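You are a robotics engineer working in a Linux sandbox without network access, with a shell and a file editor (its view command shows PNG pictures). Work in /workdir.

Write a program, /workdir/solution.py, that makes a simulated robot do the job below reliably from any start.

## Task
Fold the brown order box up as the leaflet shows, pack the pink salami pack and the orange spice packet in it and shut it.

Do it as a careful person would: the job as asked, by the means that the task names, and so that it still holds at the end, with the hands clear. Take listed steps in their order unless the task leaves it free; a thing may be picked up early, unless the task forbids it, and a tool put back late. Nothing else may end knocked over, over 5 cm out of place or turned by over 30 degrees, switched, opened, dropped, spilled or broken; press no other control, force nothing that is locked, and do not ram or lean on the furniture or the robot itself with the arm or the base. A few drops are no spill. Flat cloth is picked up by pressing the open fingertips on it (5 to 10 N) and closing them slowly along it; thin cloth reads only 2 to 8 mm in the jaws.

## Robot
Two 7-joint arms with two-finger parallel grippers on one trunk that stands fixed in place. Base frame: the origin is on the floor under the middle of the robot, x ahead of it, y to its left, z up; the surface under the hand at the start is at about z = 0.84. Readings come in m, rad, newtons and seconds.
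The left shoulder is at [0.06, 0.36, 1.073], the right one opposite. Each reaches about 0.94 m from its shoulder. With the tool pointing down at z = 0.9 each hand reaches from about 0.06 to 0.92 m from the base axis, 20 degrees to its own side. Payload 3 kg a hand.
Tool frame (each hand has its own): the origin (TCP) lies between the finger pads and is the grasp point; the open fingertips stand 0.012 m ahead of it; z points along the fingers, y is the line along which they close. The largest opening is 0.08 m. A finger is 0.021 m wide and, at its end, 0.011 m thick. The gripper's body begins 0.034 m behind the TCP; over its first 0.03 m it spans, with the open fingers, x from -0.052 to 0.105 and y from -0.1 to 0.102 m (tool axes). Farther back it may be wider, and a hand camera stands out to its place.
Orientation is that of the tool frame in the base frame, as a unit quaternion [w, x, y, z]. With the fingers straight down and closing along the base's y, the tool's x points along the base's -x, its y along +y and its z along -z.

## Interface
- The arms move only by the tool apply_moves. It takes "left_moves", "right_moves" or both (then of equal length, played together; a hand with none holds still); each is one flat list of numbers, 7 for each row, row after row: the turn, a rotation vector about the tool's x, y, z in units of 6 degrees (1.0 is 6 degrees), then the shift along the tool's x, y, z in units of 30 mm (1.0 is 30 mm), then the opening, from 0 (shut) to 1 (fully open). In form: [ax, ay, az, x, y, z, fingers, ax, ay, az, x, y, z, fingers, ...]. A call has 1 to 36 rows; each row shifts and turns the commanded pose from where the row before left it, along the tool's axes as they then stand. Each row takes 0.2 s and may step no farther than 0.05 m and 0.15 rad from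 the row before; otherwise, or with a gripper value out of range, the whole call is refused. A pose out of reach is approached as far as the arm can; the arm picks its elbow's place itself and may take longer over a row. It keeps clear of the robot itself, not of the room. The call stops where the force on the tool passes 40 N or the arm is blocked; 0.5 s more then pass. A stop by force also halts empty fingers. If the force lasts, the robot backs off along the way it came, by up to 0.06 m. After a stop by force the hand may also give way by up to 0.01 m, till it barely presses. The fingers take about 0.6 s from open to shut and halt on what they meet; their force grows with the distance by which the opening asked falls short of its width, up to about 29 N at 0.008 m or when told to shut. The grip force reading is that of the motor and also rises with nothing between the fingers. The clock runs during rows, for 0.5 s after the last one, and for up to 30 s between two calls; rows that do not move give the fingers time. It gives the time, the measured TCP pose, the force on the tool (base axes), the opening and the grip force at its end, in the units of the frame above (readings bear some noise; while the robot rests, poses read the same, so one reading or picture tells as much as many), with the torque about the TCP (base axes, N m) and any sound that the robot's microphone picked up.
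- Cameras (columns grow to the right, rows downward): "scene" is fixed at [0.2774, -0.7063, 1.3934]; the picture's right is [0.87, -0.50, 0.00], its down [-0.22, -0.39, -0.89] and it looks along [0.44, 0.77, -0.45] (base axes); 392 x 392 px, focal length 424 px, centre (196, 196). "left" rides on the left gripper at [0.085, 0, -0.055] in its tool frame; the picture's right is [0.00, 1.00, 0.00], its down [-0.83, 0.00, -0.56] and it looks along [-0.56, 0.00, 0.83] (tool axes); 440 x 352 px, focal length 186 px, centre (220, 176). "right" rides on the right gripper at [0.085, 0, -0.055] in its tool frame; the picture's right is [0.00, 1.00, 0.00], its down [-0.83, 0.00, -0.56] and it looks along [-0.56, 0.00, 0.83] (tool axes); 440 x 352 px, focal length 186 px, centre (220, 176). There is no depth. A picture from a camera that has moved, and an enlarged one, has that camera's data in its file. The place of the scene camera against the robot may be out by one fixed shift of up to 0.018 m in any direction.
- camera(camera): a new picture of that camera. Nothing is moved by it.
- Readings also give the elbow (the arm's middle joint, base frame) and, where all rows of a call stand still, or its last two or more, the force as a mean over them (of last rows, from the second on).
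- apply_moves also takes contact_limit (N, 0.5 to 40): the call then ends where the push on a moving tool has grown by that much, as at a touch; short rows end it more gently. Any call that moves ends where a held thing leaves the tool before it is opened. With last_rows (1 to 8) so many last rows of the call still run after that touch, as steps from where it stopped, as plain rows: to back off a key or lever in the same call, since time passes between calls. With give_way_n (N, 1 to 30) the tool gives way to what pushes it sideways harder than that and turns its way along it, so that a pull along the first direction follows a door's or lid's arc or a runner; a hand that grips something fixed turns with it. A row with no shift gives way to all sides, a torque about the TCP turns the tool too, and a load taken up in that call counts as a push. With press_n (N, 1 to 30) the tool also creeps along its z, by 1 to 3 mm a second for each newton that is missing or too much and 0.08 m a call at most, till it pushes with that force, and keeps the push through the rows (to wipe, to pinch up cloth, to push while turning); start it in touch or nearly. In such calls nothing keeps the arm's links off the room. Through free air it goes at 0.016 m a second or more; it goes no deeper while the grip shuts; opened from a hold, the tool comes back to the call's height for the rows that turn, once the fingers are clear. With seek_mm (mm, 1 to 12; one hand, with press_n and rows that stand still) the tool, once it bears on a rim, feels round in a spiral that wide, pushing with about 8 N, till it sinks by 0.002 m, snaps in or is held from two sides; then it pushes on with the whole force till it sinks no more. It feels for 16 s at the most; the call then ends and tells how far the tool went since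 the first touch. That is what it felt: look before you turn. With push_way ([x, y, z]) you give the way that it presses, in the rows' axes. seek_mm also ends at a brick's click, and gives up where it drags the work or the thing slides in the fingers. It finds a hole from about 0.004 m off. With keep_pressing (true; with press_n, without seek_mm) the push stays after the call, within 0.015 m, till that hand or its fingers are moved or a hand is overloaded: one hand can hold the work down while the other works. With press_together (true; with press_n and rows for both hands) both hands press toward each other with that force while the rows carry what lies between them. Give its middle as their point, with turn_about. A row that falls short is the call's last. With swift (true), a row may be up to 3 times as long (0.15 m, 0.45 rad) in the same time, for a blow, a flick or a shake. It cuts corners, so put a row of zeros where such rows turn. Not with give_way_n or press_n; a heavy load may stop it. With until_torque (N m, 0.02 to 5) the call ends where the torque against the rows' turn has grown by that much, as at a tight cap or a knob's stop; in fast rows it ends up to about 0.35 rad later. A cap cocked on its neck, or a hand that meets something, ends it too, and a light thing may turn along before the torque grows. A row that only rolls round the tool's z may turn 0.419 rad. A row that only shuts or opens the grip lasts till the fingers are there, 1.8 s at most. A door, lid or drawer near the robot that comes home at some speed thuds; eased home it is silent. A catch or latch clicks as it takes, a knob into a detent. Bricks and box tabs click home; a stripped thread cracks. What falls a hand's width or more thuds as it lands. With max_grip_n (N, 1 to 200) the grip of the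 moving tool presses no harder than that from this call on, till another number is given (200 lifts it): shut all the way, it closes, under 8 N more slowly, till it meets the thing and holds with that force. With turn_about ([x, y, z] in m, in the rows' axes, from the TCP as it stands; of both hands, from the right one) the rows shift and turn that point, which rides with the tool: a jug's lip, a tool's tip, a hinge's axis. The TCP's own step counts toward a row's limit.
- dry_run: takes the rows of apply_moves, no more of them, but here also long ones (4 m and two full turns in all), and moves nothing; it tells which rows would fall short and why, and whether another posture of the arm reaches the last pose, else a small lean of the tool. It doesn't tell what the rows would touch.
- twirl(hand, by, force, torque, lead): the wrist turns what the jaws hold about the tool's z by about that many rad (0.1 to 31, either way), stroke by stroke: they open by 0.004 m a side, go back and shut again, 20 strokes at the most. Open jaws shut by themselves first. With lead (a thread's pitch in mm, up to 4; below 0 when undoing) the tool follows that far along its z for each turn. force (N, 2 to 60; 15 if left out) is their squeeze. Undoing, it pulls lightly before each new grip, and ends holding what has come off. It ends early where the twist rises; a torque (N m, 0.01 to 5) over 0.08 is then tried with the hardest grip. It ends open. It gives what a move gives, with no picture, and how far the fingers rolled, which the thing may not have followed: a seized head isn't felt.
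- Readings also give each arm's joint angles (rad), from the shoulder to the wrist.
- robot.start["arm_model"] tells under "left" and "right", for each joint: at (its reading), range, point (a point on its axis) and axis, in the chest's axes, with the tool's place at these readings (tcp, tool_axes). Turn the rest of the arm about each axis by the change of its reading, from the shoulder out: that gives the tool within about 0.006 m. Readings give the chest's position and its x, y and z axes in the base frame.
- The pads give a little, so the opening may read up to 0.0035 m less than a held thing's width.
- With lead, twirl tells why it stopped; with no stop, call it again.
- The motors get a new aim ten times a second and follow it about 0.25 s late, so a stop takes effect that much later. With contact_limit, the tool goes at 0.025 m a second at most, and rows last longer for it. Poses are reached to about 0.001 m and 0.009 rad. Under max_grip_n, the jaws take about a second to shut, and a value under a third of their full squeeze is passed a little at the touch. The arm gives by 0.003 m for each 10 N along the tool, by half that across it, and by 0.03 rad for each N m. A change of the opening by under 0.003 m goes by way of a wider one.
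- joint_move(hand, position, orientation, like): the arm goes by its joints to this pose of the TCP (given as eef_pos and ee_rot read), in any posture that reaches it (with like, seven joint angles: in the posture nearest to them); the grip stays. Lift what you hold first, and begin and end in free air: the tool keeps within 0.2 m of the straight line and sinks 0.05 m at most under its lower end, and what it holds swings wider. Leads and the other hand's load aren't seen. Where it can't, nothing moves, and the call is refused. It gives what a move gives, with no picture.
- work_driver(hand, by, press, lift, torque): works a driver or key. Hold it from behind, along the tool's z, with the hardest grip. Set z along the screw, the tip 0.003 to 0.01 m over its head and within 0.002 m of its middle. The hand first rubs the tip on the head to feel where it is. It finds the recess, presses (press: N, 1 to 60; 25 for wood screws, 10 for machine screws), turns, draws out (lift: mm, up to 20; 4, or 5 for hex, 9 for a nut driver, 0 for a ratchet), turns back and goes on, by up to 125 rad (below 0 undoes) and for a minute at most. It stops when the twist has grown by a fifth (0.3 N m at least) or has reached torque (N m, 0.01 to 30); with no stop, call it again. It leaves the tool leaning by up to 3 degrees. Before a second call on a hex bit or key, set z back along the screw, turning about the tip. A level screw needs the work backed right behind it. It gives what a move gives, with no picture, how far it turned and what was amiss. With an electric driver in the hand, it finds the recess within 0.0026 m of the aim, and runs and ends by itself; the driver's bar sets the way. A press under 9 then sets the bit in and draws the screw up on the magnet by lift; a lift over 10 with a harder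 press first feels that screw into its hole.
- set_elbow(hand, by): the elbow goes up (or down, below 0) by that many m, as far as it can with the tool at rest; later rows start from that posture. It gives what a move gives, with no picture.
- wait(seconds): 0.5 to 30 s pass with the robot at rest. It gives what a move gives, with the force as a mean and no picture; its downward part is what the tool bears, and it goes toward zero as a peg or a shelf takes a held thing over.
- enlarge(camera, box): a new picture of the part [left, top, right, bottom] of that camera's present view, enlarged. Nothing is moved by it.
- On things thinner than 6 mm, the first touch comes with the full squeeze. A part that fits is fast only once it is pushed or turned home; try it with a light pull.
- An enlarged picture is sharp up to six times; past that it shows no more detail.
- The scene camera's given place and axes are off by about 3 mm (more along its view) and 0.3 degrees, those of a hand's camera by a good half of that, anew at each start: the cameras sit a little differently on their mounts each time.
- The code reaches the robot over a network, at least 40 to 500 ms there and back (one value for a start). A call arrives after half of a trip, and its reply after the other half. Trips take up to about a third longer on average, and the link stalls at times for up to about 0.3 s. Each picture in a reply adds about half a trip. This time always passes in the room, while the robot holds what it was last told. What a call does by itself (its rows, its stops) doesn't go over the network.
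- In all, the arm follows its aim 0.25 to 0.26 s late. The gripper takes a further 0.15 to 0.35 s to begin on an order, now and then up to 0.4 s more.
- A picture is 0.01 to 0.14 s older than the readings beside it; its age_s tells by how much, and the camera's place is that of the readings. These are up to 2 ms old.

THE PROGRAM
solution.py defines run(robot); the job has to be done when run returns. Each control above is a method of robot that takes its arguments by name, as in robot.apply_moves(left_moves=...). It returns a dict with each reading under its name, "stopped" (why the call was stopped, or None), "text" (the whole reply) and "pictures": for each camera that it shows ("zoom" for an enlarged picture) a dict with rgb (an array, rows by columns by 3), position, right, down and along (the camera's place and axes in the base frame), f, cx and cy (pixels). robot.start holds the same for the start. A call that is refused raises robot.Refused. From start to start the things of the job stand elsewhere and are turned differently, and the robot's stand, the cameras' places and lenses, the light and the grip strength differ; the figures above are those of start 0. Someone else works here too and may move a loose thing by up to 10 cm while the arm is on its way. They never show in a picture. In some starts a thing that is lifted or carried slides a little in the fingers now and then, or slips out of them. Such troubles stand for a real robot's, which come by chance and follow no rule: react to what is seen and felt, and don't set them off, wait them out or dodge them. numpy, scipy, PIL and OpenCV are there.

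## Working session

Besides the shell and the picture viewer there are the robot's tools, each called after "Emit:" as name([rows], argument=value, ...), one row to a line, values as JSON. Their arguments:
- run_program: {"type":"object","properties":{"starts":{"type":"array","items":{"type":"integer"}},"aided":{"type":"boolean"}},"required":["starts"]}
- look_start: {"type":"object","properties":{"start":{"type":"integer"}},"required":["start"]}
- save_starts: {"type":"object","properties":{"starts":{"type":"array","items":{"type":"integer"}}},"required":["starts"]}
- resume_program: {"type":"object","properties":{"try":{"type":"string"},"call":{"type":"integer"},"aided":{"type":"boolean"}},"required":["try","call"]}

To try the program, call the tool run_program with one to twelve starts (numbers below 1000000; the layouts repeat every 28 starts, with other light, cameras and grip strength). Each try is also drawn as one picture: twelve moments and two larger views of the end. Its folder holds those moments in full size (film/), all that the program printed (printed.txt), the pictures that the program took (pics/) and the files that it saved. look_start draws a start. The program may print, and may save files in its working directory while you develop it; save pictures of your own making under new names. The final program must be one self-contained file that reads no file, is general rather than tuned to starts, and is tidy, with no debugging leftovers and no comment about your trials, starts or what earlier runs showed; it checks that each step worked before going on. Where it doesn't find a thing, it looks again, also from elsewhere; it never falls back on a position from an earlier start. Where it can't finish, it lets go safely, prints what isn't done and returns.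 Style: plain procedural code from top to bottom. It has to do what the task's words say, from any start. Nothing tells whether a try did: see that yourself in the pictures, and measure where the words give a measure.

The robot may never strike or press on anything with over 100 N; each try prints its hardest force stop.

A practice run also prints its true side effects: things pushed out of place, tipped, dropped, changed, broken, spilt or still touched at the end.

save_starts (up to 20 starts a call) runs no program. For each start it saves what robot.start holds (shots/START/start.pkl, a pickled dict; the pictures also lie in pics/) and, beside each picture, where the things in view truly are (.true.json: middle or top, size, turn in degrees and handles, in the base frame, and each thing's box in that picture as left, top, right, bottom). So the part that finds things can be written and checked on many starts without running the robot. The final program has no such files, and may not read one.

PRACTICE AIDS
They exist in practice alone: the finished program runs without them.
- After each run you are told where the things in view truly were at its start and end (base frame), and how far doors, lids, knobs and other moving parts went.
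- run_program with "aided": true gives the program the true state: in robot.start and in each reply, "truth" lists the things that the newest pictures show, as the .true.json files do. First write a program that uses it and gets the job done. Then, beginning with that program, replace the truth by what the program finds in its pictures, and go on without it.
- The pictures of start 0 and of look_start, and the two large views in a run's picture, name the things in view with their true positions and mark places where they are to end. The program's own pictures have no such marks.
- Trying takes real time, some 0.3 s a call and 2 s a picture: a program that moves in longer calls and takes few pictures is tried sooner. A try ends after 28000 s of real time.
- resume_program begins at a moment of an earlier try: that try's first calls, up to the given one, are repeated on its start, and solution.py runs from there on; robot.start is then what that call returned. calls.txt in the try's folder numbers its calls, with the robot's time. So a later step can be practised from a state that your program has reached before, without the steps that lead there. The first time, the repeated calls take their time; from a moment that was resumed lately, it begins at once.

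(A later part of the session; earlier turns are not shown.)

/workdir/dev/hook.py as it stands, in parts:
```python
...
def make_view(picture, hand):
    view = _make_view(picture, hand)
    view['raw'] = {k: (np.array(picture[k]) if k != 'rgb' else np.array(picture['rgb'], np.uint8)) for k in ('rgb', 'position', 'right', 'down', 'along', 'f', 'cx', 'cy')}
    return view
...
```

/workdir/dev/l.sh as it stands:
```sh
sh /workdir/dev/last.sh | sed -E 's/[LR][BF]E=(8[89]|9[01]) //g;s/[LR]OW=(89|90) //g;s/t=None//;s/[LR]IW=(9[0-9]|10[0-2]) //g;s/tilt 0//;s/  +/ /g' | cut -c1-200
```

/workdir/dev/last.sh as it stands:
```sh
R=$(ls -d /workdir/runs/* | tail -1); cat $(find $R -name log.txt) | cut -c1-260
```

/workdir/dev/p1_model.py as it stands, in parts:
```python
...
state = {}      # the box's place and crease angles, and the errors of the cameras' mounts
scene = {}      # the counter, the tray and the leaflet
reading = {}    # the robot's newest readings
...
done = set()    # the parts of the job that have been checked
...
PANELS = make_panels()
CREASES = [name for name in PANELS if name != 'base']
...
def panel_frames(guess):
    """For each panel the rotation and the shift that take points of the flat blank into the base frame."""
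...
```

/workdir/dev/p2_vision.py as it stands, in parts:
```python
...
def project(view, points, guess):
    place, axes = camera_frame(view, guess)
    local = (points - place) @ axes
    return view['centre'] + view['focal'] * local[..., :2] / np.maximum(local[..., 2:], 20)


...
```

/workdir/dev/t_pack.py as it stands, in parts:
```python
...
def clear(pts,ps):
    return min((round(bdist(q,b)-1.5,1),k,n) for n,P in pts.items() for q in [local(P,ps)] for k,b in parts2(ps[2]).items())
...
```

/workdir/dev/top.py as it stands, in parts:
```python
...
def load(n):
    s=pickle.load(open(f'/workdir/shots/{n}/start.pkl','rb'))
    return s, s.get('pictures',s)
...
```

```bash
cd /workdir; sh dev/last.sh | sed -E 's/[LR][BF]E=-?[0-9] //g; s/[LR](WT|OW)=-?[12] //g;s/LFE=-1[0-9] //'
```

```text
== fold_front_wall call 193 t=187.7 real 394s
 194 turn_up_front_wall:849 R 178,15,347.6 F-0,0,-0 w40.1 q-0.7,0.3,1.4,1.7,-0.0,1.1,-0.9 | L=7 | box -0,-1,-0
 196 swing_to:439 R 69,-128,121.0 F1,-0,-0 w40.1 q0.6,0.4,0.6,2.4,-2.2,1.5,1.1 | FW=1 BW=70 L=7 | box -0,-1,-0
 198 turn_up_front_wall:851 R 69,-129,2.8 F1,-1,-0 w40.1 q0.7,0.7,0.5,2.2,-2.3,1.6,1.2 | FW=1 BW=70 L=7 | box -0,-1,-0
 200 turn_up_front_wall:852 R 60,-85,1.9 F0,-0,0 w40.1 q0.7,0.7,0.4,2.1,-2.4,1.6,1.2 | FW=1 BW=70 L=7 | box -0,-1,-0
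 202 pinch:472 R 60,-85,2.0 F0,0,-0 w2.7 q0.7,0.7,0.4,2.2,-2.4,1.6,1.2 | BW=69 L=6 | box -0,-1,-0
 204 turn_up_front_wall:855 R 59,-50,40.8 F-2,-1,0 w2.7 q-0.0,0.8,0.9,1.9,-0.8,0.7,-0.3 | FW=85 BW=65 L=6 | box -0,-0,-0 tilt 1
 206 carry:481 R 59,-50,40.9 F1,-0,1 w2.7 q-0.1,0.8,0.9,1.9,-0.8,0.7,-0.3 | FW=85 BW=65 L=6 | box -1,-0,0 tilt 1
 208 turn_up_front_wall:857 R 59,-70,32.9 F-0,-1,0 w2.7 q0.3,0.5,0.5,2.0,-1.6,0.5,0.5 | FW=54 BW=65 L=6 | box -1,-1,0
 210 turn_up_front_wall:858 R 59,-70,32.9 F0,-0,0 w39.7 q0.3,0.5,0.5,2.0,-1.6,0.5,0.5 | FW=45 BW=64 L=6 | box -1,-1,0
 212 turn_up_front_wall:859 R 68,-93,123.3 F0,1,0 w39.7 q0.2,0.3,0.6,2.2,-1.3,0.4,0.3 | FW=45 BW=64 L=6 | box -1,-1,0
 214 go_near:500 L -177,19,349.0 F0,-1,1 w79.9 q-0.1,-0.1,-0.0,1.8,0.4,1.4,-1.8 | FW=45 BW=64 L=6 | box -1,-1,0
 217 go_near:500 R 176,20,349.8 F-1,-1,-1 w79.5 q-0.4,0.2,1.0,1.6,0.1,1.2,-1.0 | L=6 | box -1,-1,0
 FIT11 lr 579,179,-90.3 FW=48 BW=64 L=6 cov0.96 mis0.14 0.4s || err 1.1,-0.9,-0.3 
 221 fold_front_wall:873 R 147,0,31.9 F0,-0,1 w63.7 q-0.1,0.6,0.8,2.0,-0.1,0.4,-1.0 | FW=45 BW=64 L=6 | box -1,-1,0
 223 fold_front_wall:874 R 138,1,12.7 F-0,-0,0 w63.7 q-0.1,0.7,0.7,2.0,-0.1,0.4,-1.0 | FW=45 BW=64 L=6 | box -1,-1,0
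 225 bear_down:463 R 138,1,6.9 F2,-4,21 w63.7 q-0.1,0.7,0.7,2.0,-0.1,0.4,-1.0 | FW=45 BW=64 L=6 | box -1,-1,0
 227 fold_front_wall:878 L -37,-108,39.6 F0,1,-0 w0.2 q-0.2,0.0,0.5,2.6,-0.0,0.5,0.3 | FW=45 BW=64 | box -1,-1,0
 229 fold_front_wall:880 L -36,-25,41.0 F-0,-3,2 w0.2 q-0.2,0.2,0.4,2.3,-0.2,0.6,0.4 | FW=127 BW=64 L=6 | box -1,3,-1
 231 fold_front_wall:880 L -36,-14,32.2 F0,-7,12 w0.2 q-0.1,0.3,0.4,2.3,-0.2,0.6,0.4 | FW=142 BW=64 L=6 | box -1,5,-2
 233 fold_front_wall:880 L -36,-8,27.5 F-3,-14,28 w0.2 q-0.2,0.3,0.4,2.3,-0.2,0.6,0.4 | FW=149 BW=64 L=6 LFE=-24 RFE=-24 | box -1,7,-2
 235 fold_front_wall:880 L -36,-25,41.2 F-0,-1,1 w0.2 q-0.2,0.2,0.5,2.3,-0.2,0.6,0.4 | FW=123 BW=64 RFE=-11 | box -1,7,-2
 237 fold_front_wall:880 L -35,-66,50.1 F-0,-0,0 w0.2 q-0.2,0.1,0.5,2.5,-0.1,0.6,0.4 | FW=82 BW=64 RFE=-11 | box -1,7,-2
 239 fold_front_wall:881 L -116,-85,120.8 F-0,0,-0 w0.2 q-0.3,-0.2,0.4,2.6,0.1,0.8,0.1 | FW=82 BW=64 RFE=-11 | box -1,7,-2
 241 ease_off:468 R 139,2,7.0 F-0,2,6 w63.7 q-0.1,0.7,0.7,2.0,-0.1,0.4,-1.0 | FW=82 BW=64 RFE=-11 | box -0,5,-2
 243 fold_front_wall:883 R 159,2,84.2 F1,1,-1 w63.7 q-0.2,0.5,0.8,2.0,-0.0,0.5,-1.0 | FW=82 L=6 RFE=-11 | box -0,5,-2
 245 go_near:500 L -175,20,348.9 F-1,-0,1 w79.9 q-0.1,-0.1,0.0,1.8,0.4,1.4,-1.8 | FW=82 BW=64 L=6 RFE=-11 | box -0,5,-2
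 248 go_near:500 R 178,21,348.3 F-0,0,-1 w79.5 q-0.4,0.2,1.0,1.6,0.1,1.2,-1.0 | L=6 RFE=-11 | box 0,5,-2
 FIT12 lr 585,179,-92.4 FW=83 BW=64 L=6 RFE=-12 cov0.95 mis0.15 0.7s || err 0.9,0.0,-0.4 
== build_right_side call 251 t=245.6 real 580s
 252 hold_front_wall:894 L -79,-57,77.8 F1,0,1 w32.5 q-0.0,0.0,0.1,2.5,0.9,0.8,-2.3 | FW=82 BW=64 L=6 RFE=-11 | box 0,-1,0
 254 hold_front_wall:895 L -53,-52,41.8 F-0,-1,1 w32.5 q0.0,0.1,0.1,2.4,1.0,0.7,-2.4 | FW=82 BW=64 L=6 RFE=-11 | box 0,-1,0
 256 pinch:472 L -54,-52,41.9 F0,0,0 w2.4 q0.0,0.1,0.1,2.5,1.0,0.7,-2.4 | FW=83 BW=64 L=6 RFE=-11 | box 0,-1,-1
 258 hold_front_wall:897 L -54,-50,42.2 F-0,-0,0 w2.4 q0.0,0.2,0.1,2.4,0.9,0.7,-2.3 | FW=88 BW=64 L=6 RFE=-11 | box -1,-1,-1
 260 bear_down:463 L -54,-49,42.2 F1,-1,11 w2.4 q0.0,0.2,0.1,2.4,0.9,0.7,-2.3 | FW=88 BW=64 L=6 RFE=-11 | box 0,-1,-1
 262 go_near:500 R 176,20,348.9 F0,-0,0 w79.5 q-0.4,0.2,1.0,1.6,0.1,1.2,-1.0 | FW=88 BW=64 L=6 RFE=-11 | box 0,-1,-1
 FIT13 r 586,179,-92.3 FW=87 BW=64 L=7 TF=-2 RFE=-10 cov0.92 mis0.21 0.2s || err 1.7,0.4,0.7 
 266 fold_back_ear:922 R 180,100,67.4 F1,-0,0 w79.5 q0.1,0.6,0.4,1.9,-0.3,0.2,-0.1 | FW=88 BW=64 | box 0,-2,-1
 268 fold_back_ear:923 R 167,113,32.8 F1,1,0 w79.5 q0.1,0.7,0.4,1.8,-0.3,0.2,-0.1 | FW=88 BW=62 | box 0,-1,0
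 270 fold_back_ear:924 R 162,37,46.2 F1,0,-0 w79.4 q0.7,0.5,-0.0,1.9,-0.3,0.5,0.8 | FW=88 BW=71 RFE=-11 RBE=53 | box -0,-1,0
 272 fold_back_ear:926 R 104,48,42.9 F1,1,1 w64.2 q0.7,0.6,-0.0,1.7,-0.3,0.6,0.9 | FW=88 BW=51 RFE=-11 RBE=143 | box -0,-1,0
 274 fold_back_ear:927 R 136,48,44.5 F-2,1,3 w64.7 q0.7,0.6,-0.0,1.8,-0.3,0.6,0.9 | FW=88 BW=43 RFE=-11 RBE=92 | box -0,-1,0
 276 fold_back_ear:928 R 150,32,100.6 F0,0,0 w64.7 q0.7,0.4,-0.0,1.9,-0.3,0.7,0.9 | FW=88 BW=50 RFE=-11 RBE=72 | box -0,-1,0
 278 fold_front_ear:936 R 138,-72,36.3 F-0,-1,0 w48.6 q0.6,0.4,0.1,2.0,-0.1,0.7,0.8 | FW=88 BW=51 RFE=-11 RBE=72 | box 0,-1,0
 280 fold_front_ear:937 R 98,-29,36.2 F1,2,1 w48.3 q0.7,0.6,0.1,1.8,-0.1,0.8,0.8 | FW=88 BW=52 RFE=166 RBE=72 | box -2,-0,0
 282 fold_front_ear:938 R 129,-29,35.9 F1,0,1 w48.3 q0.6,0.5,0.1,1.9,-0.1,0.8,0.8 | FW=88 BW=52 RFE=106 RBE=72 | box -1,-1,-1
 284 fold_front_ear:939 R 166,-23,69.5 F1,-1,0 w48.6 q0.6,0.4,0.1,1.9,-0.0,0.8,0.7 | FW=88 BW=52 RFE=86 RBE=72 | box -1,-0,-1
 286 go_near:500 R 176,20,348.1 F0,-0,1 w80.2 q0.3,0.2,0.3,1.6,0.3,1.2,-1.1 | FW=88 BW=52 L=6 RFE=86 RBE=72 | box -1,-0,-1
 FIT14 r 587,180,-92.2 FW=87 BW=52 L=6 RFE=86 RBE=72 cov0.92 mis0.20 0.5s || err 1.7,0.3,0.8 
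 290 lift_side:950 R 237,-24,60.5 F-1,-0,-0 w0.0 q0.5,0.3,0.1,2.1,-0.1,0.7,0.6 | FW=88 BW=52 RFE=86 | box 0,-2,-1
 292 lift_side:951 R 236,-24,7.3 F-0,0,0 w0.0 q0.5,0.4,0.1,2.1,-0.1,0.6,0.6 | FW=88 BW=52 RFE=86 | box 0,-2,-1
 294 lift_side:952 R 236,-24,2.4 F-0,-1,-0 w0.0 q0.5,0.4,0.1,2.1,-0.1,0.6,0.6 | FW=88 BW=52 RFE=86 | box 0,-2,-1
 296 lift_side:952 R 235,-23,1.0 F-0,1,1 w0.0 q0.5,0.4,0.1,2.1,-0.1,0.6,0.6 | FW=88 BW=52 RFE=86 | box 0,-2,-1
 298 lift_edge:745 R 225,-23,0.6 F3,0,-0 w0.0 q0.5,0.4,0.1,2.1,-0.1,0.6,0.7 | FW=88 BW=52 RFE=86 | box 0,-2,0
 300 lift_edge:745 R 225,-23,0.3 F6,0,-0 w0.0 q0.5,0.4,0.1,2.1,-0.1,0.6,0.7 | FW=88 BW=52 RFE=86 | box -0,-2,0
 302 lift_edge:748 R 222,-23,19.4 F4,-0,1 w0.0 q0.5,0.4,0.1,2.1,-0.1,0.7,0.7 | FW=88 BW=52 RFE=86 RBE=72 ROW=4 RWT=5 RIW=5 | box -1,-2,0
 304 lift_edge:748 R 213,-23,40.0 F5,-0,1 w0.0 q0.5,0.4,0.1,2.1,-0.1,0.7,0.7 | FW=88 BW=52 RFE=86 RBE=72 ROW=4 RWT=16 RIW=15 | box -1,-2,0
 306 lift_edge:748 R 199,-23,53.6 F2,1,1 w0.0 q0.5,0.4,0.1,2.0,-0.1,0.7,0.7 | FW=88 BW=52 RFE=86 RBE=72 RWT=37 RIW=16 | box -1,-2,0
 308 lift_side:954 R 215,-23,32.8 F6,-1,4 w0.0 q0.5,0.4,0.1,2.1,-0.1,0.7,0.7 | FW=88 BW=52 RFE=86 RBE=72 RWT=23 RIW=8 | box -1,-2,0
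 310 lift_side:955 R 228,-24,31.2 F0,-1,0 w0.0 q0.5,0.4,0.1,2.1,-0.1,0.7,0.6 | FW=87 BW=52 RFE=86 RWT=15 RIW=3 | box -1,-2,0
 312 raise_side:963 R 175,-22,20.1 F1,-1,-0 w79.7 q0.3,0.4,0.3,2.1,0.4,0.4,0.3 | FW=87 BW=52 RFE=86 RBE=72 RWT=15 RIW=3 | box -1,-2,0
 314 raise_side:965 R 65,-22,119.3 F-1,0,1 w40.2 q0.5,0.4,0.3,1.8,0.2,0.7,0.6 | FW=88 BW=52 RFE=87 RBE=78 ROW=74 RWT=30 RIW=10 | box -0,-2,0
 316 raise_side:967 R 21,-22,79.1 F1,-1,2 w40.2 q0.5,0.6,0.3,1.7,0.2,0.6,0.6 | FW=88 BW=52 L=6 RFE=90 RBE=90 ROW=90 RWT=71 RIW=14 | box 0,-2,0
 318 raise_side:968 R 141,-23,107.1 F1,-0,-0 w40.2 q0.4,0.3,0.3,2.0,0.3,0.6,0.4 | FW=88 BW=52 RFE=86 RBE=72 ROW=45 RWT=34 RIW=4 | box 0,-2,-1
 320 go_near:500 R 176,21,348.3 F-1,1,-1 w80.1 q0.1,0.2,0.4,1.6,0.3,1.2,-1.1 | FW=88 BW=52 L=6 RFE=86 RBE=72 ROW=45 | box 0,-2,-1
 FIT15 r 588,180,-92.1 FW=87 BW=52 L=5 RFE=86 RBE=72 ROW=36 RWT=32 cov0.92 mis0.25 0.5s || err 1.8,-0.3,0.9 ROW-8
 324 roll_side:981 R 221,-11,93.3 F-0,1,1 w64.2 q0.3,0.3,0.3,2.1,-0.3,0.6,0.8 | FW=88 BW=52 RFE=86 RBE=72 ROW=45 RWT=34 RIW=4 | box -0,-2,-1
 326 roll_side:982 R 76,-11,53.7 F0,0,4 w31.8 q0.5,0.6,0.2,1.7,-0.4,0.7,1.0 | FW=88 BW=52 RFE=90 RBE=93 ROW=90 RWT=86 RIW=34 | box 0,-2,-1
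 328 roll_side:984 R 79,-12,26.5 F-1,1,1 w24.1 q0.5,0.6,0.2,1.8,-0.4,0.7,1.1 | FW=88 BW=53 RFE=89 RBE=89 ROW=89 RWT=86 RIW=74 | box 1,-2,-1
 330 roll_side:985 R 85,-11,27.4 F2,-1,4 w8.5 q0.5,0.6,0.2,1.8,-0.4,0.7,1.0 | FW=87 BW=53 RFE=90 RBE=90 ROW=90 RWT=70 RIW=110 | box 0,-2,0
 332 roll_side:986 R 85,-11,27.4 F3,-0,5 w8.5 q0.5,0.6,0.2,1.8,-0.4,0.7,1.0 | FW=87 BW=53 RFE=90 RBE=90 ROW=90 RWT=70 RIW=110 | box 0,-2,0
 334 ease_off:468 L -54,-51,41.7 F-1,2,0 w2.4 q0.0,0.2,0.1,2.4,0.9,0.7,-2.3 | FW=87 BW=53 RFE=89 RBE=89 ROW=90 RWT=70 RIW=110 | box -1,-2,0
 336 release:904 L -54,-51,40.2 F-0,0,1 w47.6 q0.0,0.2,0.1,2.4,0.9,0.7,-2.3 | FW=88 BW=53 RFE=89 RBE=89 ROW=90 RWT=70 RIW=110 | box -1,-2,0
 338 release:905 L -88,-53,90.5 F-0,1,1 w47.6 q-0.0,0.0,0.0,2.4,0.8,0.9,-2.2 | FW=88 BW=53 RFE=90 RBE=89 ROW=90 RWT=70 RIW=110 | box -1,-2,0
 340 go_near:500 L -177,20,348.6 F-0,-0,0 w79.5 q-0.1,-0.0,-0.0,1.8,0.4,1.5,-1.8 | FW=87 BW=53 L=6 RFE=89 RBE=89 ROW=90 RWT=70 RIW=110 | box -1,-2,0
 FIT16 l 587,180,-92.0 FW=87 BW=53 L=6 TF=-1 RFE=86 RBE=72 ROW=91 RWT=69 RIW=110 cov0.92 mis0.15 0.3s || err 1.2,-0.4,0.0 RFE-4 RBE-17
 344 stand_back_wall:999 L -41,156,161.2 F-0,0,0 w47.5 q0.0,0.5,0.1,1.6,0.3,1.1,-1.6 | FW=87 BW=53 L=6 RFE=89 RBE=89 RWT=70 RIW=110 | box -0,-1,-0
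 346 stand_back_wall:1000 L -41,14,192.8 F2,1,-1 w48.0 q0.0,0.0,0.1,2.1,0.4,1.0,-1.7 | FW=87 BW=76 L=23 TF=4 RFE=90 RBE=90 RWT=70 RIW=110 | box -1,-2,1
 348 click_home:1006 R 84,-11,27.5 F1,-1,5 w9.3 q0.5,0.6,0.2,1.8,-0.4,0.7,1.0 | FW=87 BW=76 L=22 TF=4 RFE=90 RBE=89 RWT=70 RIW=110 | box -1,-2,1
 350 click_home:1009 R 84,-10,26.1 F2,-0,10 w9.5 q0.5,0.6,0.2,1.8,-0.4,0.7,1.0 | FW=87 BW=76 L=22 TF=4 RFE=90 RBE=90 RWT=70 RIW=110 | box -2,-3,1
 352 click_home:1009 R 84,-10,23.1 F3,-2,18 w9.6 q0.5,0.6,0.2,1.8,-0.4,0.7,1.0 | FW=84 BW=76 L=22 TF=4 RFE=90 RBE=90 RWT=71 RIW=109 | box -2,-4,2
 354 click_home:1009 R 83,-10,21.6 F5,-4,29 w10.0 q0.5,0.6,0.2,1.8,-0.4,0.7,1.0 | FW=84 BW=75 L=23 TF=4 RFE=90 RBE=90 RWT=77 RIW=103 | box -3,-4,2
 356 click_home:1009 R 82,-10,21.4 F4,-2,30 w10.0 q0.5,0.6,0.2,1.8,-0.4,0.7,1.0 | FW=84 BW=75 L=23 TF=4 RFE=90 RBE=90 RWT=80 RIW=101 | box -3,-4,2 !! ['heard: click']
 358 build_side:1055 L -41,62,189.1 F0,-0,-0 w47.6 q0.0,0.2,0.1,1.9,0.4,1.0,-1.7 | FW=84 BW=74 L=10 TF=2 RWT=81 RIW=99 | box -3,-4,2
 360 ease_off:468 R 83,-10,22.7 F-0,1,11 w10.0 q0.5,0.6,0.2,1.8,-0.4,0.7,1.0 | FW=84 BW=74 L=10 TF=2 RWT=82 RIW=98 | box -2,-0,1 tilt 2
 362 build_side:1057 R 84,-11,24.0 F0,0,1 w25.1 q0.5,0.6,0.2,1.8,-0.4,0.7,1.0 | FW=84 BW=74 L=10 TF=2 RWT=82 RIW=97 | box -2,-0,-0 tilt 2
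 364 hold_side_wall:1018 R 87,-13,24.6 F0,0,0 w25.1 q0.5,0.7,0.3,1.7,-0.3,0.8,0.9 | FW=84 BW=74 L=10 TF=1 RWT=82 RIW=97 | box -0,-0,-0
 366 hold_side_wall:1019 R 87,-13,18.7 F1,-1,4 w25.1 q0.5,0.7,0.3,1.7,-0.3,0.8,0.9 | FW=84 BW=74 L=10 TF=1 RWT=82 RIW=97 | box -0,-0,-0
 368 hold_side_wall:1020 R 85,-12,16.9 F4,-6,22 w25.1 q0.5,0.7,0.3,1.7,-0.3,0.8,0.9 | FW=84 BW=74 L=10 TF=1 RWT=86 | box -0,-0,-0
 370 hold_side_wall:1021 R 85,-12,17.1 F2,-5,24 w8.9 q0.5,0.7,0.3,1.7,-0.3,0.8,0.9 | FW=84 BW=74 L=10 TF=1 | box -0,1,-0
 372 bear_down:463 R 85,-12,17.1 F-1,-3,17 w8.9 q0.5,0.7,0.3,1.7,-0.3,0.8,0.9 | FW=84 BW=73 L=10 TF=1 | box -0,1,-0
 374 open_lid_wide:1067 L -45,66,188.4 F-0,-0,-0 w47.6 q0.0,0.2,0.1,1.9,0.4,1.0,-1.7 | FW=84 BW=73 L=10 TF=1 | box 0,1,-0
 376 open_lid_wide:1069 L -46,150,151.1 F0,-1,0 w47.6 q0.0,0.5,0.1,1.6,0.3,1.1,-1.7 | FW=84 BW=59 L=4 | box 0,2,-1
 378 open_lid_wide:1069 L -49,178,53.2 F-4,7,3 w48.2 q0.0,0.7,0.1,1.5,0.3,0.9,-1.7 | FW=84 BW=55 L=-59 TF=58 | box 1,-1,1
 380 open_lid_wide:1069 L -46,136,165.2 F-1,1,1 w47.4 q0.0,0.4,0.1,1.6,0.3,1.1,-1.6 | FW=84 BW=56 L=-11 TF=29 | box 1,-0,-0
 382 open_lid_wide:1070 L -195,74,204.5 F-0,1,1 w47.6 q-0.2,0.2,0.1,1.8,0.4,1.2,-1.9 | FW=84 BW=58 L=-22 | box 0,0,-0
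 384 ease_off:468 R 86,-13,17.3 F-1,-0,5 w8.9 q0.5,0.7,0.3,1.7,-0.3,0.8,0.9 | FW=84 BW=58 L=-22 | box 1,0,-0
 386 release:904 R 86,-13,18.3 F0,-0,2 w29.8 q0.5,0.7,0.3,1.7,-0.3,0.8,0.9 | FW=84 BW=58 L=-22 | box 1,0,-0
 388 release:905 R 88,-14,74.2 F-0,-1,-0 w29.8 q0.5,0.6,0.3,1.7,-0.2,0.9,0.9 | FW=84 BW=58 L=-22 TF=27 | box 1,-0,-0
 390 go_near:500 L -177,19,348.2 F1,-0,0 w79.6 q-0.2,-0.0,0.0,1.8,0.4,1.4,-1.8 | FW=84 BW=58 L=-22 TF=27 | box 1,0,-0
 393 go_near:500 R 175,18,348.3 F0,-0,1 w79.7 q-0.0,0.2,0.6,1.6,0.2,1.2,-1.1 | L=-22 TF=27 | box 1,0,-0
 FIT17 lr 588,179,-91.7 FW=84 BW=83 L=-56 TF=-1 cov0.94 mis0.23 0.8s || err 1.9,0.3,0.3 L-35 TF-28
== build_left_side call 396 t=391.3 real 1227s
 397 hold_front_wall:894 R 71,-56,79.4 F0,-0,0 w32.3 q0.2,0.5,0.6,2.1,0.2,0.3,-1.1 | FW=84 BW=58 L=-22 TF=27 | box 0,-2,-0
 399 hold_front_wall:895 R 49,-51,40.4 F0,0,1 w32.3 q0.3,0.6,0.5,2.0,0.1,0.2,-1.0 | FW=84 BW=58 L=-22 | box 0,-2,-0
 401 pinch:472 R 49,-51,39.7 F0,0,-0 w2.9 q0.3,0.6,0.5,2.0,0.1,0.2,-1.0 | FW=84 BW=58 L=-22 | box 0,-1,-0
 403 hold_front_wall:897 R 50,-48,41.1 F-0,1,0 w2.9 q0.2,0.6,0.6,2.0,0.2,0.3,-1.0 | FW=87 BW=58 L=-22 | box 1,-0,-0 tilt 1
 405 bear_down:463 R 50,-48,40.0 F1,-2,11 w2.9 q0.2,0.6,0.6,2.0,0.1,0.3,-1.0 | FW=88 BW=58 L=-22 | box 0,0,-0
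 407 go_near:500 L -177,21,348.4 F-0,-1,-0 w79.6 q-0.2,-0.0,0.0,1.8,0.4,1.5,-1.8 | FW=88 BW=58 L=-22 | box 0,0,-0
 FIT18 l 589,182,-91.9 FW=88 BW=84 L=-57 TF=-1 cov0.93 mis0.20 0.2s || err 0.6,2.6,0.1 BW+26 L-34
 411 fold_back_ear:922 L -179,91,76.1 F1,1,0 w79.6 q-0.1,0.3,0.1,2.1,0.5,0.5,-1.2 | FW=88 BW=58 | box 3,-0,-0
 413 fold_back_ear:923 L -169,101,38.4 F1,-0,-1 w79.6 q-0.1,0.4,0.1,2.1,0.5,0.5,-1.3 | FW=88 BW=58 | box 3,-0,-0
 415 fold_back_ear:924 L -162,24,39.5 F-0,0,0 w79.6 q0.3,0.3,-0.2,2.3,0.2,0.5,-0.2 | FW=88 BW=58 | box 3,-0,-0
 417 fold_back_ear:926 L -106,31,40.9 F-1,0,-0 w63.6 q0.4,0.3,-0.2,2.3,0.1,0.5,0.0 | FW=88 BW=58 | box 3,-0,-0
 419 fold_back_ear:927 L -137,31,41.1 F-1,0,-0 w63.6 q0.3,0.3,-0.2,2.3,0.1,0.5,-0.1 | FW=88 BW=58 | box 3,-0,-0
 421 fold_back_ear:928 L -150,23,100.4 F-0,-0,-0 w63.6 q0.3,0.1,-0.3,2.3,0.1,0.6,-0.0 | FW=88 BW=58 | box 3,-0,-0
 423 fold_front_ear:936 L -140,-71,37.5 F0,1,-1 w47.3 q0.3,0.1,-0.2,2.5,0.0,0.5,0.0 | FW=88 BW=58 | box 3,-0,-0
 425 fold_front_ear:937 L -99,-26,38.1 F-0,1,1 w47.4 q0.4,0.2,-0.2,2.4,0.1,0.6,0.1 | FW=88 BW=58 LFE=158 | box 3,-0,1
 427 fold_front_ear:938 L -129,-27,37.3 F-1,1,0 w47.4 q0.3,0.2,-0.2,2.4,0.1,0.6,0.0 | FW=88 BW=58 LFE=91 | box 3,-0,-0
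 429 fold_front_ear:939 L -167,-21,71.0 F0,-0,-1 w47.7 q0.3,0.1,-0.3,2.3,0.1,0.7,-0.1 | FW=88 BW=58 LFE=83 | box 3,0,-0
 431 go_near:500 L -175,20,348.5 F-0,-0,0 w79.5 q0.2,0.0,-0.3,1.7,0.4,1.5,-1.8 | FW=88 BW=58 L=-22 LFE=83 | box 3,0,-0
 FIT19 l 595,180,-89.9 FW=85 BW=75 L=-50 TF=1 LFE=86 LBE=-11 cov0.93 mis0.17 0.6s || err 5.8,0.7,2.1 FW-3 BW+17 L-27 LFE+3 LBE-10
PRINT build_left_side: the ears do not stay folded in
== end call 434 t=426.5 real 1410s
```

```bash
cd /workdir; grep -A22 "^squeezed" runs/047_start14/log.txt | sed -E 's/[LR][BF]E=(8[89]|9[01]) //g;s/[LR]OW=(89|90) //g;s/t=None//;s/tilt 0//;s/  +/ /g' | cut -c1-190; echo; cat runs/048_start14/log.txt | sed -E 's/[LR][BF]E=(8[89]|9[01]) //g;s/[LR]OW=(89|90) //g;s/t=None//;s/tilt 0//;s/  +/ /g' | cut -c1-170;  sed -n '/^def main/,$p' runs/048_start14/solution.py; grep -A14 "^squeezed" runs/042_start14/log.txt | sed -E 's/[LR][BF]E=(8[89]|9[01]) //g;s/[LR]OW=(89|90) //g;s/t=None//;s/tilt 0//;s/  +/ /g' | cut -c1-190
```

```text
squeezed L tip[-57.8 -48.6 31.2] F[-1.5 -0.5 13.1] w2.6 R tip[ 85.1 -15.6 27.2] F[ 3.3 -1.3 3.2] w8.7 | BW=53 FW=88 LBE=-1 LFE=-8 LWT=1 RIW=112 RWT=68 | box [-0. -0.6 1. ] yaw -88.0 
38.9
 q right [0.38, 0.6, 0.4, 1.81, -0.53, 0.7, 1.08] elbow [0]
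L open L tip[-59. -48.3 32. ] F[-0.6 0. 0.4] w48.2 R tip[ 83.7 -15.2 27.3] F[ 1.1 -0.7 3. ] w8.7 | BW=53 FW=88 LBE=-1 LFE=-8 LWT=1 RIW=112 RWT=68 | box [-2. 0.4 2. ] yaw -89.0 
L up L tip[-117.3 -48.7 216.7] F[-0.1 -0.2 0.1] w48.2 | BW=53 FW=88 LBE=-1 LFE=-8 L=3 RIW=112 RWT=68 | box [-2. 0.4 1. ] yaw -89.0 
behind L tip[-40.4 164.6 150.9] F[-1.4 -0.4 0.5] w48.2 | BW=53 FW=88 LBE=-1 L=3 RIW=112 RWT=68 TF=1 | box [-2. 1.4 2. ] yaw -89.0 
 q left [-0.11, 0.51, 0.29, 1.59, 0.25, 1.02, -1.54] elbow [0]
 70 L tip[-40.9 92.3 175.7] F[ 0.9 -0.1 -0.4] w48.3 | BW=66 FW=88 LBE=-1 L=6 RIW=112 RWT=68 TF=1 | box [-2. 0.4 2. ] yaw -89.0 
 85 L tip[-41. 40.2 187.9] F[-0.3 1.4 -0.6] w48.4 | BW=76 FW=88 LBE=-1 L=13 RIW=112 RWT=68 TF=2 | box [-2. 0.4 2. ] yaw -89.0 
 90 L tip[-41. 22.4 189.1] F[ 0.4 0.5 -0.3] w48.3 | BW=84 FW=88 LBE=-1 L=10 RIW=112 RWT=68 TF=3 | box [-2. 0.4 2. ] yaw -89.0 
 93 L tip[-40.7 11.7 189. ] F[-0.1 1.1 -0.7] w48.3 | BW=88 FW=88 LBE=-1 L=9 RIW=112 RWT=68 TF=3 | box [-2. 0.4 2. ] yaw -89.0 
eased R tip[ 83.3 -15.5 27.3] F[-0.1 -0.1 3.1] w9.1 | BW=88 FW=88 LBE=-1 L=9 RIW=112 RWT=68 TF=3 | box [-2. 0.4 2. ] yaw -89.0 
 !! ['heard: click']
press 12 R tip[ 83. -15.2 24.8] F[ 2.2 -2.2 10. ] w9.5 | BW=89 FW=86 LBE=-1 L=7 RIW=100 RWT=80 TF=2 | box [-2. 0.4 1. ] yaw -89.0 
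press 20 R tip[ 82.4 -14.7 22. ] F[ 4.1 -2.7 17.7] w9.8 | BW=89 FW=86 LBE=-1 L=7 RIW=99 RWT=80 TF=2 | box [-2. 0.4 1. ] yaw -89.0 
press 30 R tip[ 82.3 -14.5 21.1] F[ 5.9 -5.6 28.5] w9.8 | BW=89 FW=86 LBE=-1 L=7 RIW=98 RWT=81 TF=2 | box [-3. 0.5 1. ] yaw -89.0 

start L tip[-38. 9.9 189.7] F[ 0.4 0.8 -0.3] w47.7 R tip[ 84.8 -15.9 21. ] F[ 5.9 -7.1 31.6] w9.9 | BW=89 FW=87 LBE=-1 L=7 RIW=99 RWT=80 TF=2 | box [-0.2 0.1 1. ] yaw -89
grip L tip[-38.1 10.3 189.4] F[0.1 0.1 0. ] w47.9 R tip[ 84.9 -15.6 21. ] F[ 2. -0.5 14.4] w9.0 | BW=89 FW=87 LBE=-1 L=6 RIW=99 RWT=82 TF=2 | box [-0.2 0.1 2. ] yaw -89.0
 80 L tip[-44.7 97.1 186.8] F[-0.2 -0.9 -0.3] w48.2 | BW=89 FW=86 LBE=-1 L=-11 RIW=99 RWT=82 TF=-2 | box [-0.2 0.1 1. ] yaw -89.0 
 65 L tip[-44.8 127.7 177.2] F[-0. -0.5 1.5] w48.1 | BW=80 FW=86 LBE=-1 L=-13 RIW=99 RWT=82 TF=-2 | box [-0.2 0.1 1. ] yaw -89.0 
 50 L tip[-44.7 155.5 160.1] F[-1.2 -1.5 2.4] w48.1 | BW=80 FW=86 LBE=-1 L=-28 RIW=99 RWT=82 TF=-3 | box [-0.2 1.1 1. ] yaw -89.0 
 30 L tip[-45.4 183.5 126.4] F[-0.4 -1. 1. ] w48.1 | BW=80 FW=86 LBE=-1 L=-48 RIW=99 RWT=82 TF=-3 | box [-0.2 0.1 1. ] yaw -89.0 
 10 L tip[-44.8 198.8 85.3] F[-1.6 -0.9 0.9] w48.1 | BW=80 FW=86 LBE=-1 L=-70 RIW=99 RWT=82 TF=-3 | box [-0.2 0.1 1. ] yaw -89.0 
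 -5 L tip[-44.9 200. 51.6] F[-0.7 -0.5 1.1] w48.0 | BW=80 FW=86 LBE=-1 L=-87 RIW=99 RWT=82 TF=-3 | box [-0.2 0.1 1. ] yaw -89.0 
 30 L tip[-44.6 184. 124.9] F[0. 0.3 0.9] w48.0 | BW=80 FW=86 LBE=-1 L=-50 RIW=99 RWT=82 TF=-2 | box [-0.2 0.1 2. ] yaw -89.0 
 70 L tip[-45. 119. 179.4] F[ 0.7 -0.6 -0.1] w48.0 | BW=80 FW=86 LBE=-1 L=-45 RIW=99 RWT=82 TF=-2 | box [-0.2 0.1 2. ] yaw -89.0 
off L tip[-193.7 58.8 210.5] F[ 0.5 -0. 0.1] w48.0 R tip[ 84.5 -15.6 21.1] F[-0.6 0.7 9.8] w8.9 | BW=80 FW=86 LBE=-1 LFE=-8 L=-45 RIW=99 RWT=82 | box [-0.2 0.1 2. ] yaw -
R off L tip[-193.4 59.3 210.1] F[-0.4 0.1 -0.2] w48.0 R tip[ 85.4 -17.8 96.3] F[ 0.1 -0.1 -0.5] w32.0 | BW=80 FW=85 LFE=-8 L=-45 RIW=98 RWT=81 TF=-2 | box [-0.2 0.1 1. ] 
def main(robot):
    look(robot); true_frame()
    S['left']['g']=.6; S['right']['g']=0; show('start')
    play(robot,right=[meas('right')]*3,max_grip_n=200); press(robot,'right',12); look(robot); show('grip')
    T=tool(180,lean=20); sy=ysign(T,[0,-1,0])
    Q=lambda a,r=125,g=.6:pose(-45,52+r*cs(a)[0],62+r*cs(a)[1]+2,T,g,(0,40*g*sy,12))
    go(robot,'left',Q(100),step=.01)
    for a0,a in ((100,80),(80,65),(65,50),(50,30),(30,10),(10,-5),(-5,30),(30,70)):
        play(robot,left=[Q(t) for t in np.linspace(a0,a,7)]); look(robot); show('  %d'%a,['left'])
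    go(robot,'left',shift('left',-150,-60,30)); look(robot); show('off')
    C['right']=meas('right'); go(robot,'right',shift('right',0,0,0)); grip(robot,'right',.4); go(robot,'right',shift('right',0,0,80)); look(robot); show('R off')
    zoom(robot,'scene',W(0,0,50))
```

```bash
cd /workdir; F='s/[LR][BF]E=(8[89]|9[01]) //g;s/[LR]OW=(89|90) //g;s/t=None//;s/tilt 0//;s/  +/ /g;s/\| box.*//;s/LBE=-1 //'; for r in 032 033 034 035 037 038; do echo "-- $r"; tail -9 runs/${r}_start14/log.txt | sed -E "$F" | cut -c1-170; done; echo -- 042; tail -22 runs/042_start14/log.txt | sed -E "$F" | cut -c1-170
```

```text
-- 032
 down 60 28 L tip[-77.2 -5. 28.4] F[-0.5 0. -0.6] w30.6 | BW=55 FW=86 LIW=57 LWT=92 L=3 RBE=-1 TF=1 
 down 68 24 L tip[-81. -5.3 24.1] F[ 0.9 -0.3 2.4] w24.7 | BW=56 FW=86 LIW=68 LWT=92 L=3 RBE=-1 TF=1 
squeezed L tip[-85.6 -4.5 26.2] F[-1.6 2. 1.7] w8.4 R tip[ 55.4 -49.2 42.7] F[ 4.3 0.1 12.6] w2.6 | BW=56 FW=86 LIW=110 LWT=70 L=3 RBE=-1 TF=1 
38.8
opened L tip[-85.5 -5.2 24.6] F[-0.1 0. 1.1] w39.6 | BW=56 FW=86 LIW=109 LWT=70 L=3 RBE=-1 TF=1 
away L tip[-161.6 -29.4 160. ] F[-0.9 -0.1 0.2] w39.6 | BW=56 FW=86 LIW=109 LWT=70 L=3 RBE=-1 
holder open R tip[ 53.8 -50.5 36.6] F[-0. 0. -0.1] w39.6 | BW=56 FW=62 LIW=108 LWT=70 L=3 RBE=-1 
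 !! ['right hand out of reach, approached as far as the arm can: row 2 (row 2: joint 5, 6 at its end (1 is at the shoulder); short by 0.011 m and 0.017 rad)']
holder away R tip[ 83. -54.7 76.9] F[-0.3 0. -0.3] w39.6 | BW=56 FW=62 LIW=108 LWT=70 RBE=-1 
-- 033
touch t=185.2 L tip[-85.1 -6.3 20.2] F[ 0.4 -0.2 0.1] w15.7 | BW=56 FW=86 LIW=105 LWT=71 L=3 RBE=-1 TF=1 
press 8 t=187.0 L tip[-85. -5.5 18.3] F[-0.5 -1.7 6.6] w15.7 | BW=56 FW=86 LIW=104 LWT=71 L=3 RBE=-1 TF=1 
 | BW=56 FW=86 LIW=104 LWT=71 L=3 RBE=-1 TF=1 
press 16 t=188.8 L tip[-85.1 -5.3 17.5] F[-0.3 -3.6 14.5] w15.7 | BW=56 FW=86 LIW=104 LWT=71 L=3 RBE=-1 TF=1 
 | BW=56 FW=86 LIW=104 LWT=71 L=3 RBE=-1 TF=1 
press 28 t=190.7 L tip[-84.7 -4.8 16.2] F[-0.5 -7. 26.4] w15.7 | BW=56 FW=86 LIW=104 LWT=71 L=3 RBE=-1 TF=1 
 | BW=56 FW=86 LIW=104 LWT=71 L=3 RBE=-1 TF=1 
away L tip[-160.6 -32.9 155.1] F[ 0.1 0.4 -0.4] w39.6 | BW=56 FW=86 LIW=104 LWT=71 L=3 RBE=-1 
holder open R tip[ 54.3 -50.2 36.1] F[-0. -0.1 0. ] w39.7 | BW=56 FW=51 LBE=73 LFE=82 LIW=60 LOW=51 LWT=52 L=2 RBE=-1 
-- 034
 | BW=56 FW=86 LIW=110 LWT=70 L=3 RBE=-1 TF=1 
press 24 t=188.8 L tip[-85. -3.9 26.3] F[-2. -4.4 23.2] w8.5 | BW=56 FW=86 LIW=110 LWT=70 L=3 RBE=-1 TF=1 
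 | BW=56 FW=86 LIW=110 LWT=70 L=3 RBE=-1 TF=1 
press 30 t=190.8 L tip[-85. -3.7 26.3] F[-2.3 -7. 29.3] w8.5 | BW=56 FW=86 LIW=110 LWT=71 L=3 RBE=-1 TF=1 
 | BW=56 FW=86 LIW=110 LWT=71 L=3 RBE=-1 TF=1 
{'name': 'brown order box left inner wall', 'centre': [0.551, 0.255, 0.875], 'handles': [[0.551, 0.255, 0.853]], 'moves': 'turns', 'axis': [1.0, -0.01, 0.0], 'pivot': [0.
opened L tip[-85.4 -3.6 26.4] F[-0.1 0.1 -0. ] w39.7 | BW=56 FW=86 LIW=109 LWT=70 L=3 RBE=-1 TF=1 
away L tip[-160.9 -31.4 155.7] F[0.8 0.4 0.9] w39.7 | BW=56 FW=86 LIW=109 LWT=70 L=3 RBE=-1 
holder open R tip[ 54.6 -50.9 36.5] F[-0.1 -0. 0.1] w39.6 | BW=56 FW=52 LBE=73 LFE=78 LIW=64 LOW=51 LWT=51 L=3 RBE=-1 
-- 035
6.4
press 20 t=188.9 L tip[-80.3 -3.5 19.8] F[10. -4.1 18.3] w22.0 | BW=56 FW=86 LIW=71 LWT=92 L=3 RBE=-1 ROW=1 TF=1 
 | BW=56 FW=86 LIW=71 LWT=92 L=3 RBE=-1 ROW=1 TF=1 
press 30 t=190.9 L tip[-80.1 -3. 17.3] F[11. -6.3 28. ] w22.7 | BW=56 FW=86 LIW=72 LWT=92 L=3 RBE=-1 ROW=1 TF=1 
 | BW=56 FW=86 LIW=72 LWT=92 L=3 RBE=-1 ROW=1 TF=1 
{'name': 'brown order box left inner wall', 'centre': [0.549, 0.249, 0.874], 'handles': [[0.549, 0.242, 0.853]], 'moves': 'turns', 'axis': [1.0, 0.0, 0.0], 'pivot': [0.54
opened L tip[-80.2 -2.7 18.4] F[0.5 0.1 1. ] w40.2 | BW=56 FW=86 LIW=65 LOW=88 LWT=89 L=3 RBE=-1 ROW=1 TF=1 
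away L tip[-164.7 -32.5 154.3] F[-0.4 0.3 0.4] w40.2 | BW=56 FW=86 LBE=73 LFE=83 LIW=42 LOW=50 LWT=54 L=3 RBE=-1 ROW=1 
holder open R tip[ 56.3 -50.3 36.4] F[-0.2 -0. -0. ] w39.8 | BW=56 FW=50 LBE=73 LFE=83 LIW=42 LOW=50 LWT=54 L=3 RBE=-1 
-- 037
 !! ['left hand out of reach, approached as far as the arm can: row 22 (row 22: the arm is stretched; short by 0.013 m and 0.035 rad)']
pinched L tip[-52.1 158.9 203.4] F[-0.1 -0.1 0.1] w0.2 R tip[ 55.4 -50.2 36.8] F[-1.6 0.7 13. ] w2.9 | BW=56 FW=87 LIW=88 LWT=91 L=2 RBE=-1 TF=1 
 70 L tip[-45.2 98.1 180.3] F[-1. 1.5 3. ] w0.2 | BW=64 FW=87 LIW=88 LWT=91 L=6 RBE=-1 TF=1 
 85 L tip[-44.8 51.2 187.2] F[-0.7 1.9 3.5] w0.2 | BW=72 FW=87 LIW=88 LWT=91 L=13 RBE=-1 TF=4 
 95 L tip[-44.6 19.3 183.3] F[-0.1 -0.7 -1. ] w0.2 | BW=72 FW=87 LIW=88 LWT=91 L=1 RBE=-1 
 85 L tip[-44.7 50.7 185.7] F[0.7 0.4 0.4] w0.2 | BW=72 FW=87 LIW=88 LWT=91 L=1 RBE=-1 
open L tip[-44.8 50.2 185.5] F[ 0.1 0.2 -0.2] w55.9 | BW=72 FW=87 LIW=88 LWT=91 L=1 RBE=-1 
released | BW=72 FW=87 LIW=88 LWT=91 L=1 RBE=-1 
later | BW=72 FW=87 LIW=88 LWT=91 L=1 RBE=-1 
-- 038
pinched L tip[-45.5 102.8 175.9] F[ 0.1 -0.5 -0.1] w2.2 R tip[ 55.7 -48.5 36.7] F[-0.7 0.4 12.6] w2.6 | BW=68 FW=87 LIW=88 LWT=91 L=4 RBE=-1 TF=10 
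 80 L tip[-46.2 66.2 185.9] F[-2.6 1.5 1.4] w2.2 | BW=73 FW=89 LIW=88 LWT=91 L=14 RBE=-1 TF=-1 
 90 L tip[-46.5 35.3 186.9] F[-3.8 5.5 2.2] w2.2 | BW=74 FW=90 LIW=89 LWT=90 L=25 RBE=-1 RLW=-12 TF=-4 
 96 L tip[-47.9 19.4 187.3] F[-5.8 13.9 5.2] w2.8 | BW=74 FW=89 LIW=89 LWT=90 L=27 RBE=-1 RLW=-17 TF=1 
 88 L tip[-46. 40.5 186.2] F[-0.5 2.4 0.7] w2.2 | BW=74 FW=89 LIW=89 LWT=90 L=24 RBE=-1 RLW=-10 TF=-4 
open L tip[-46.1 41.1 187.5] F[-0.2 0.4 0. ] w63.7 | BW=73 FW=90 LIW=89 LWT=90 L=11 RBE=-1 RLW=-4 TF=1 
released | BW=73 FW=90 LIW=89 LWT=90 L=11 RBE=-1 RLW=-4 TF=1 
later | BW=73 FW=89 LIW=89 LWT=90 L=11 RBE=-1 RLW=-4 TF=1 
holder open R tip[ 57. -49.5 34.1] F[ 1.9 -1.2 8.7] w39.7 | BW=73 FW=86 LIW=89 LWT=90 L=10 RBE=-1 RFE=1 RLW=-4 ROW=2 TF=1 
-- 042
start L tip[-57.7 -48.7 39.5] F[-2.4 -0.4 11.8] w2.6 R tip[ 85. -14. 24.7] F[1.1 1. 2.9] w8.5 | BW=53 FW=87 LOW=1 RIW=112 RWT=68 
gf 17.1
L open L tip[-55.6 -49.4 34.1] F[-1. -0.1 3.7] w47.8 R tip[ 84.9 -14.2 24.7] F[0.2 0. 2.9] w8.8 | BW=53 FW=77 RIW=112 RWT=68 
L up L tip[-115.6 -49. 225. ] F[-0.2 0. 0.6] w47.8 | BW=53 FW=77 L=3 RIW=112 RWT=68 
behind L tip[-39.4 162.7 149.6] F[-0.6 0.3 -0.2] w47.8 | BW=53 FW=76 L=3 RIW=112 RWT=68 TF=1 
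 q left [-0.09, 0.5, 0.26, 1.59, 0.27, 1.03, -1.57] elbow [0]
 70 L tip[-39.8 91. 176.1] F[ 0.3 -0.1 0.5] w47.8 | BW=68 FW=76 L=4 RIW=112 RWT=68 TF=1 
 85 L tip[-39.9 39.6 187.2] F[ 0.2 1.7 -0.2] w47.9 | BW=76 FW=76 L=13 RIW=112 RWT=68 TF=2 
 92 L tip[-39.9 14.5 188.6] F[ 0.6 1.5 -1. ] w47.9 | BW=86 FW=76 L=9 RIW=112 RWT=68 TF=3 
 97 L tip[-41.8 -0.3 189.1] F[-0.8 4.8 2.4] w48.6 | BW=86 FW=62 L=9 RIW=112 RWT=68 TF=11 
eased R tip[ 84.4 -16.1 24.6] F[ 0.8 -4.2 3.5] w10.4 | BW=86 FW=50 L=9 RIW=112 RWT=68 TF=9 
down R tip[ 84.6 -15.9 24.5] F[ 1. -5. 10.3] w10.4 | BW=86 FW=50 L=9 RIW=110 RWT=70 TF=9 
press 20 R tip[ 84.4 -15.4 18.4] F[ 3.1 -5.8 16.1] w10.6 | BW=86 FW=50 L=11 RIW=108 RWT=72 TF=8 
press 30 R tip[ 83.8 -15.1 17.4] F[ 6.3 -9.2 28.6] w10.6 | BW=86 FW=51 L=11 RIW=104 RWT=76 TF=8 
```

```bash
cd /workdir; cat > dev/fitlib.py <<'E'
import sys,time,glob,pickle
exec(''.join(open(f).read()+'\n' for f in sorted(glob.glob('/workdir/dev/p[1-2]_*.py'))))
def short(name):
    if isinstance(name, str): return {'front wall': 'FW', 'back wall': 'BW', 'lid': 'L', 'tuck': 'TF'}.get(name, name)
    return 'LR'[name[1] > 0] + {'front ear': 'FE', 'back ear': 'BE', 'wing': 'W', 'outer wall': 'OW', 'wall top': 'WT', 'inner wall': 'IW'}[name[0]]
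def load_fit(run,k):
    d=pickle.load(open(glob.glob(f'/workdir/runs/{run:03d}_*/fit{k:03d}.pkl')[0],'rb')) if not isinstance(run,str) else pickle.load(open(run,'rb'))
    scene.clear();scene.update(d['scene']);state.clear();state.update(d['before']);done.clear();done.update(d['done']);reading.update(d['reading'])
    d['V']=[make_view(p,h) for p,h in d['views']]
    return d
def overlay(d,guess,colour=(0,255,0),sc=2,ims=None):
    out=[]
    for i,(v,(p,h)) in enumerate(zip(d['V'],d['views'])):
        im=cv2.resize(p['rgb'],None,fx=sc,fy=sc,interpolation=cv2.INTER_CUBIC) if ims is None else ims[i]
        if guess:
          for name,(axes,origin) in panel_frames(guess).items():
            o=PANELS[name][3]; c=project(v,np.c_[o,np.full(len(o),1.5)]@axes.T+origin,guess)
            cv2.polylines(im,[np.round(((c+.5)*sc-.5)*8).astype(np.int32)],True,colour,1,cv2.LINE_AA,3)
        out.append(im)
    return out
def save(ims,cols=2,name='/workdir/tmp/a.png',crop=None):
    if crop: ims=[i[crop[1]:crop[3],crop[0]:crop[2]] for i in ims]
    ims=list(ims)
    while len(ims)%cols: ims.append(ims[0]*0)
    cv2.imwrite(name,np.vstack([np.hstack(ims[i:i+cols]) for i in range(0,len(ims),cols)])[...,::-1])
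def errs(d,lim=2.5):
    t=d['true'];e=''
    if 'x' in t: e=f"{state['x'] - t['x']:.1f},{state['y'] - t['y']:.1f},{(state['yaw'] - t['yaw'] + 180) % 360 - 180:.1f} "
    return e+' '.join(f'{short(n)}{state[n] - t[n]:+.0f}' for n in CREASES if n in t and abs(state[n] - t[n]) > lim and n not in done)
E
cd dev; python3 - <<'E'
from fitlib import *
d=load_fit(58,17); a=overlay(d,None,sc=3)
m=[cv2.resize(v['card']*255,None,fx=3,fy=3,interpolation=0)[...,None].repeat(3,2) for v in d['V']]
d2=load_fit(58,15); b=overlay(d2,None,sc=3)
d3=load_fit(58,16); c=overlay(d3,None,sc=3)
save(a+b+c,2,crop=(330,60,1000,660))
E
```

```text
(no output)
```

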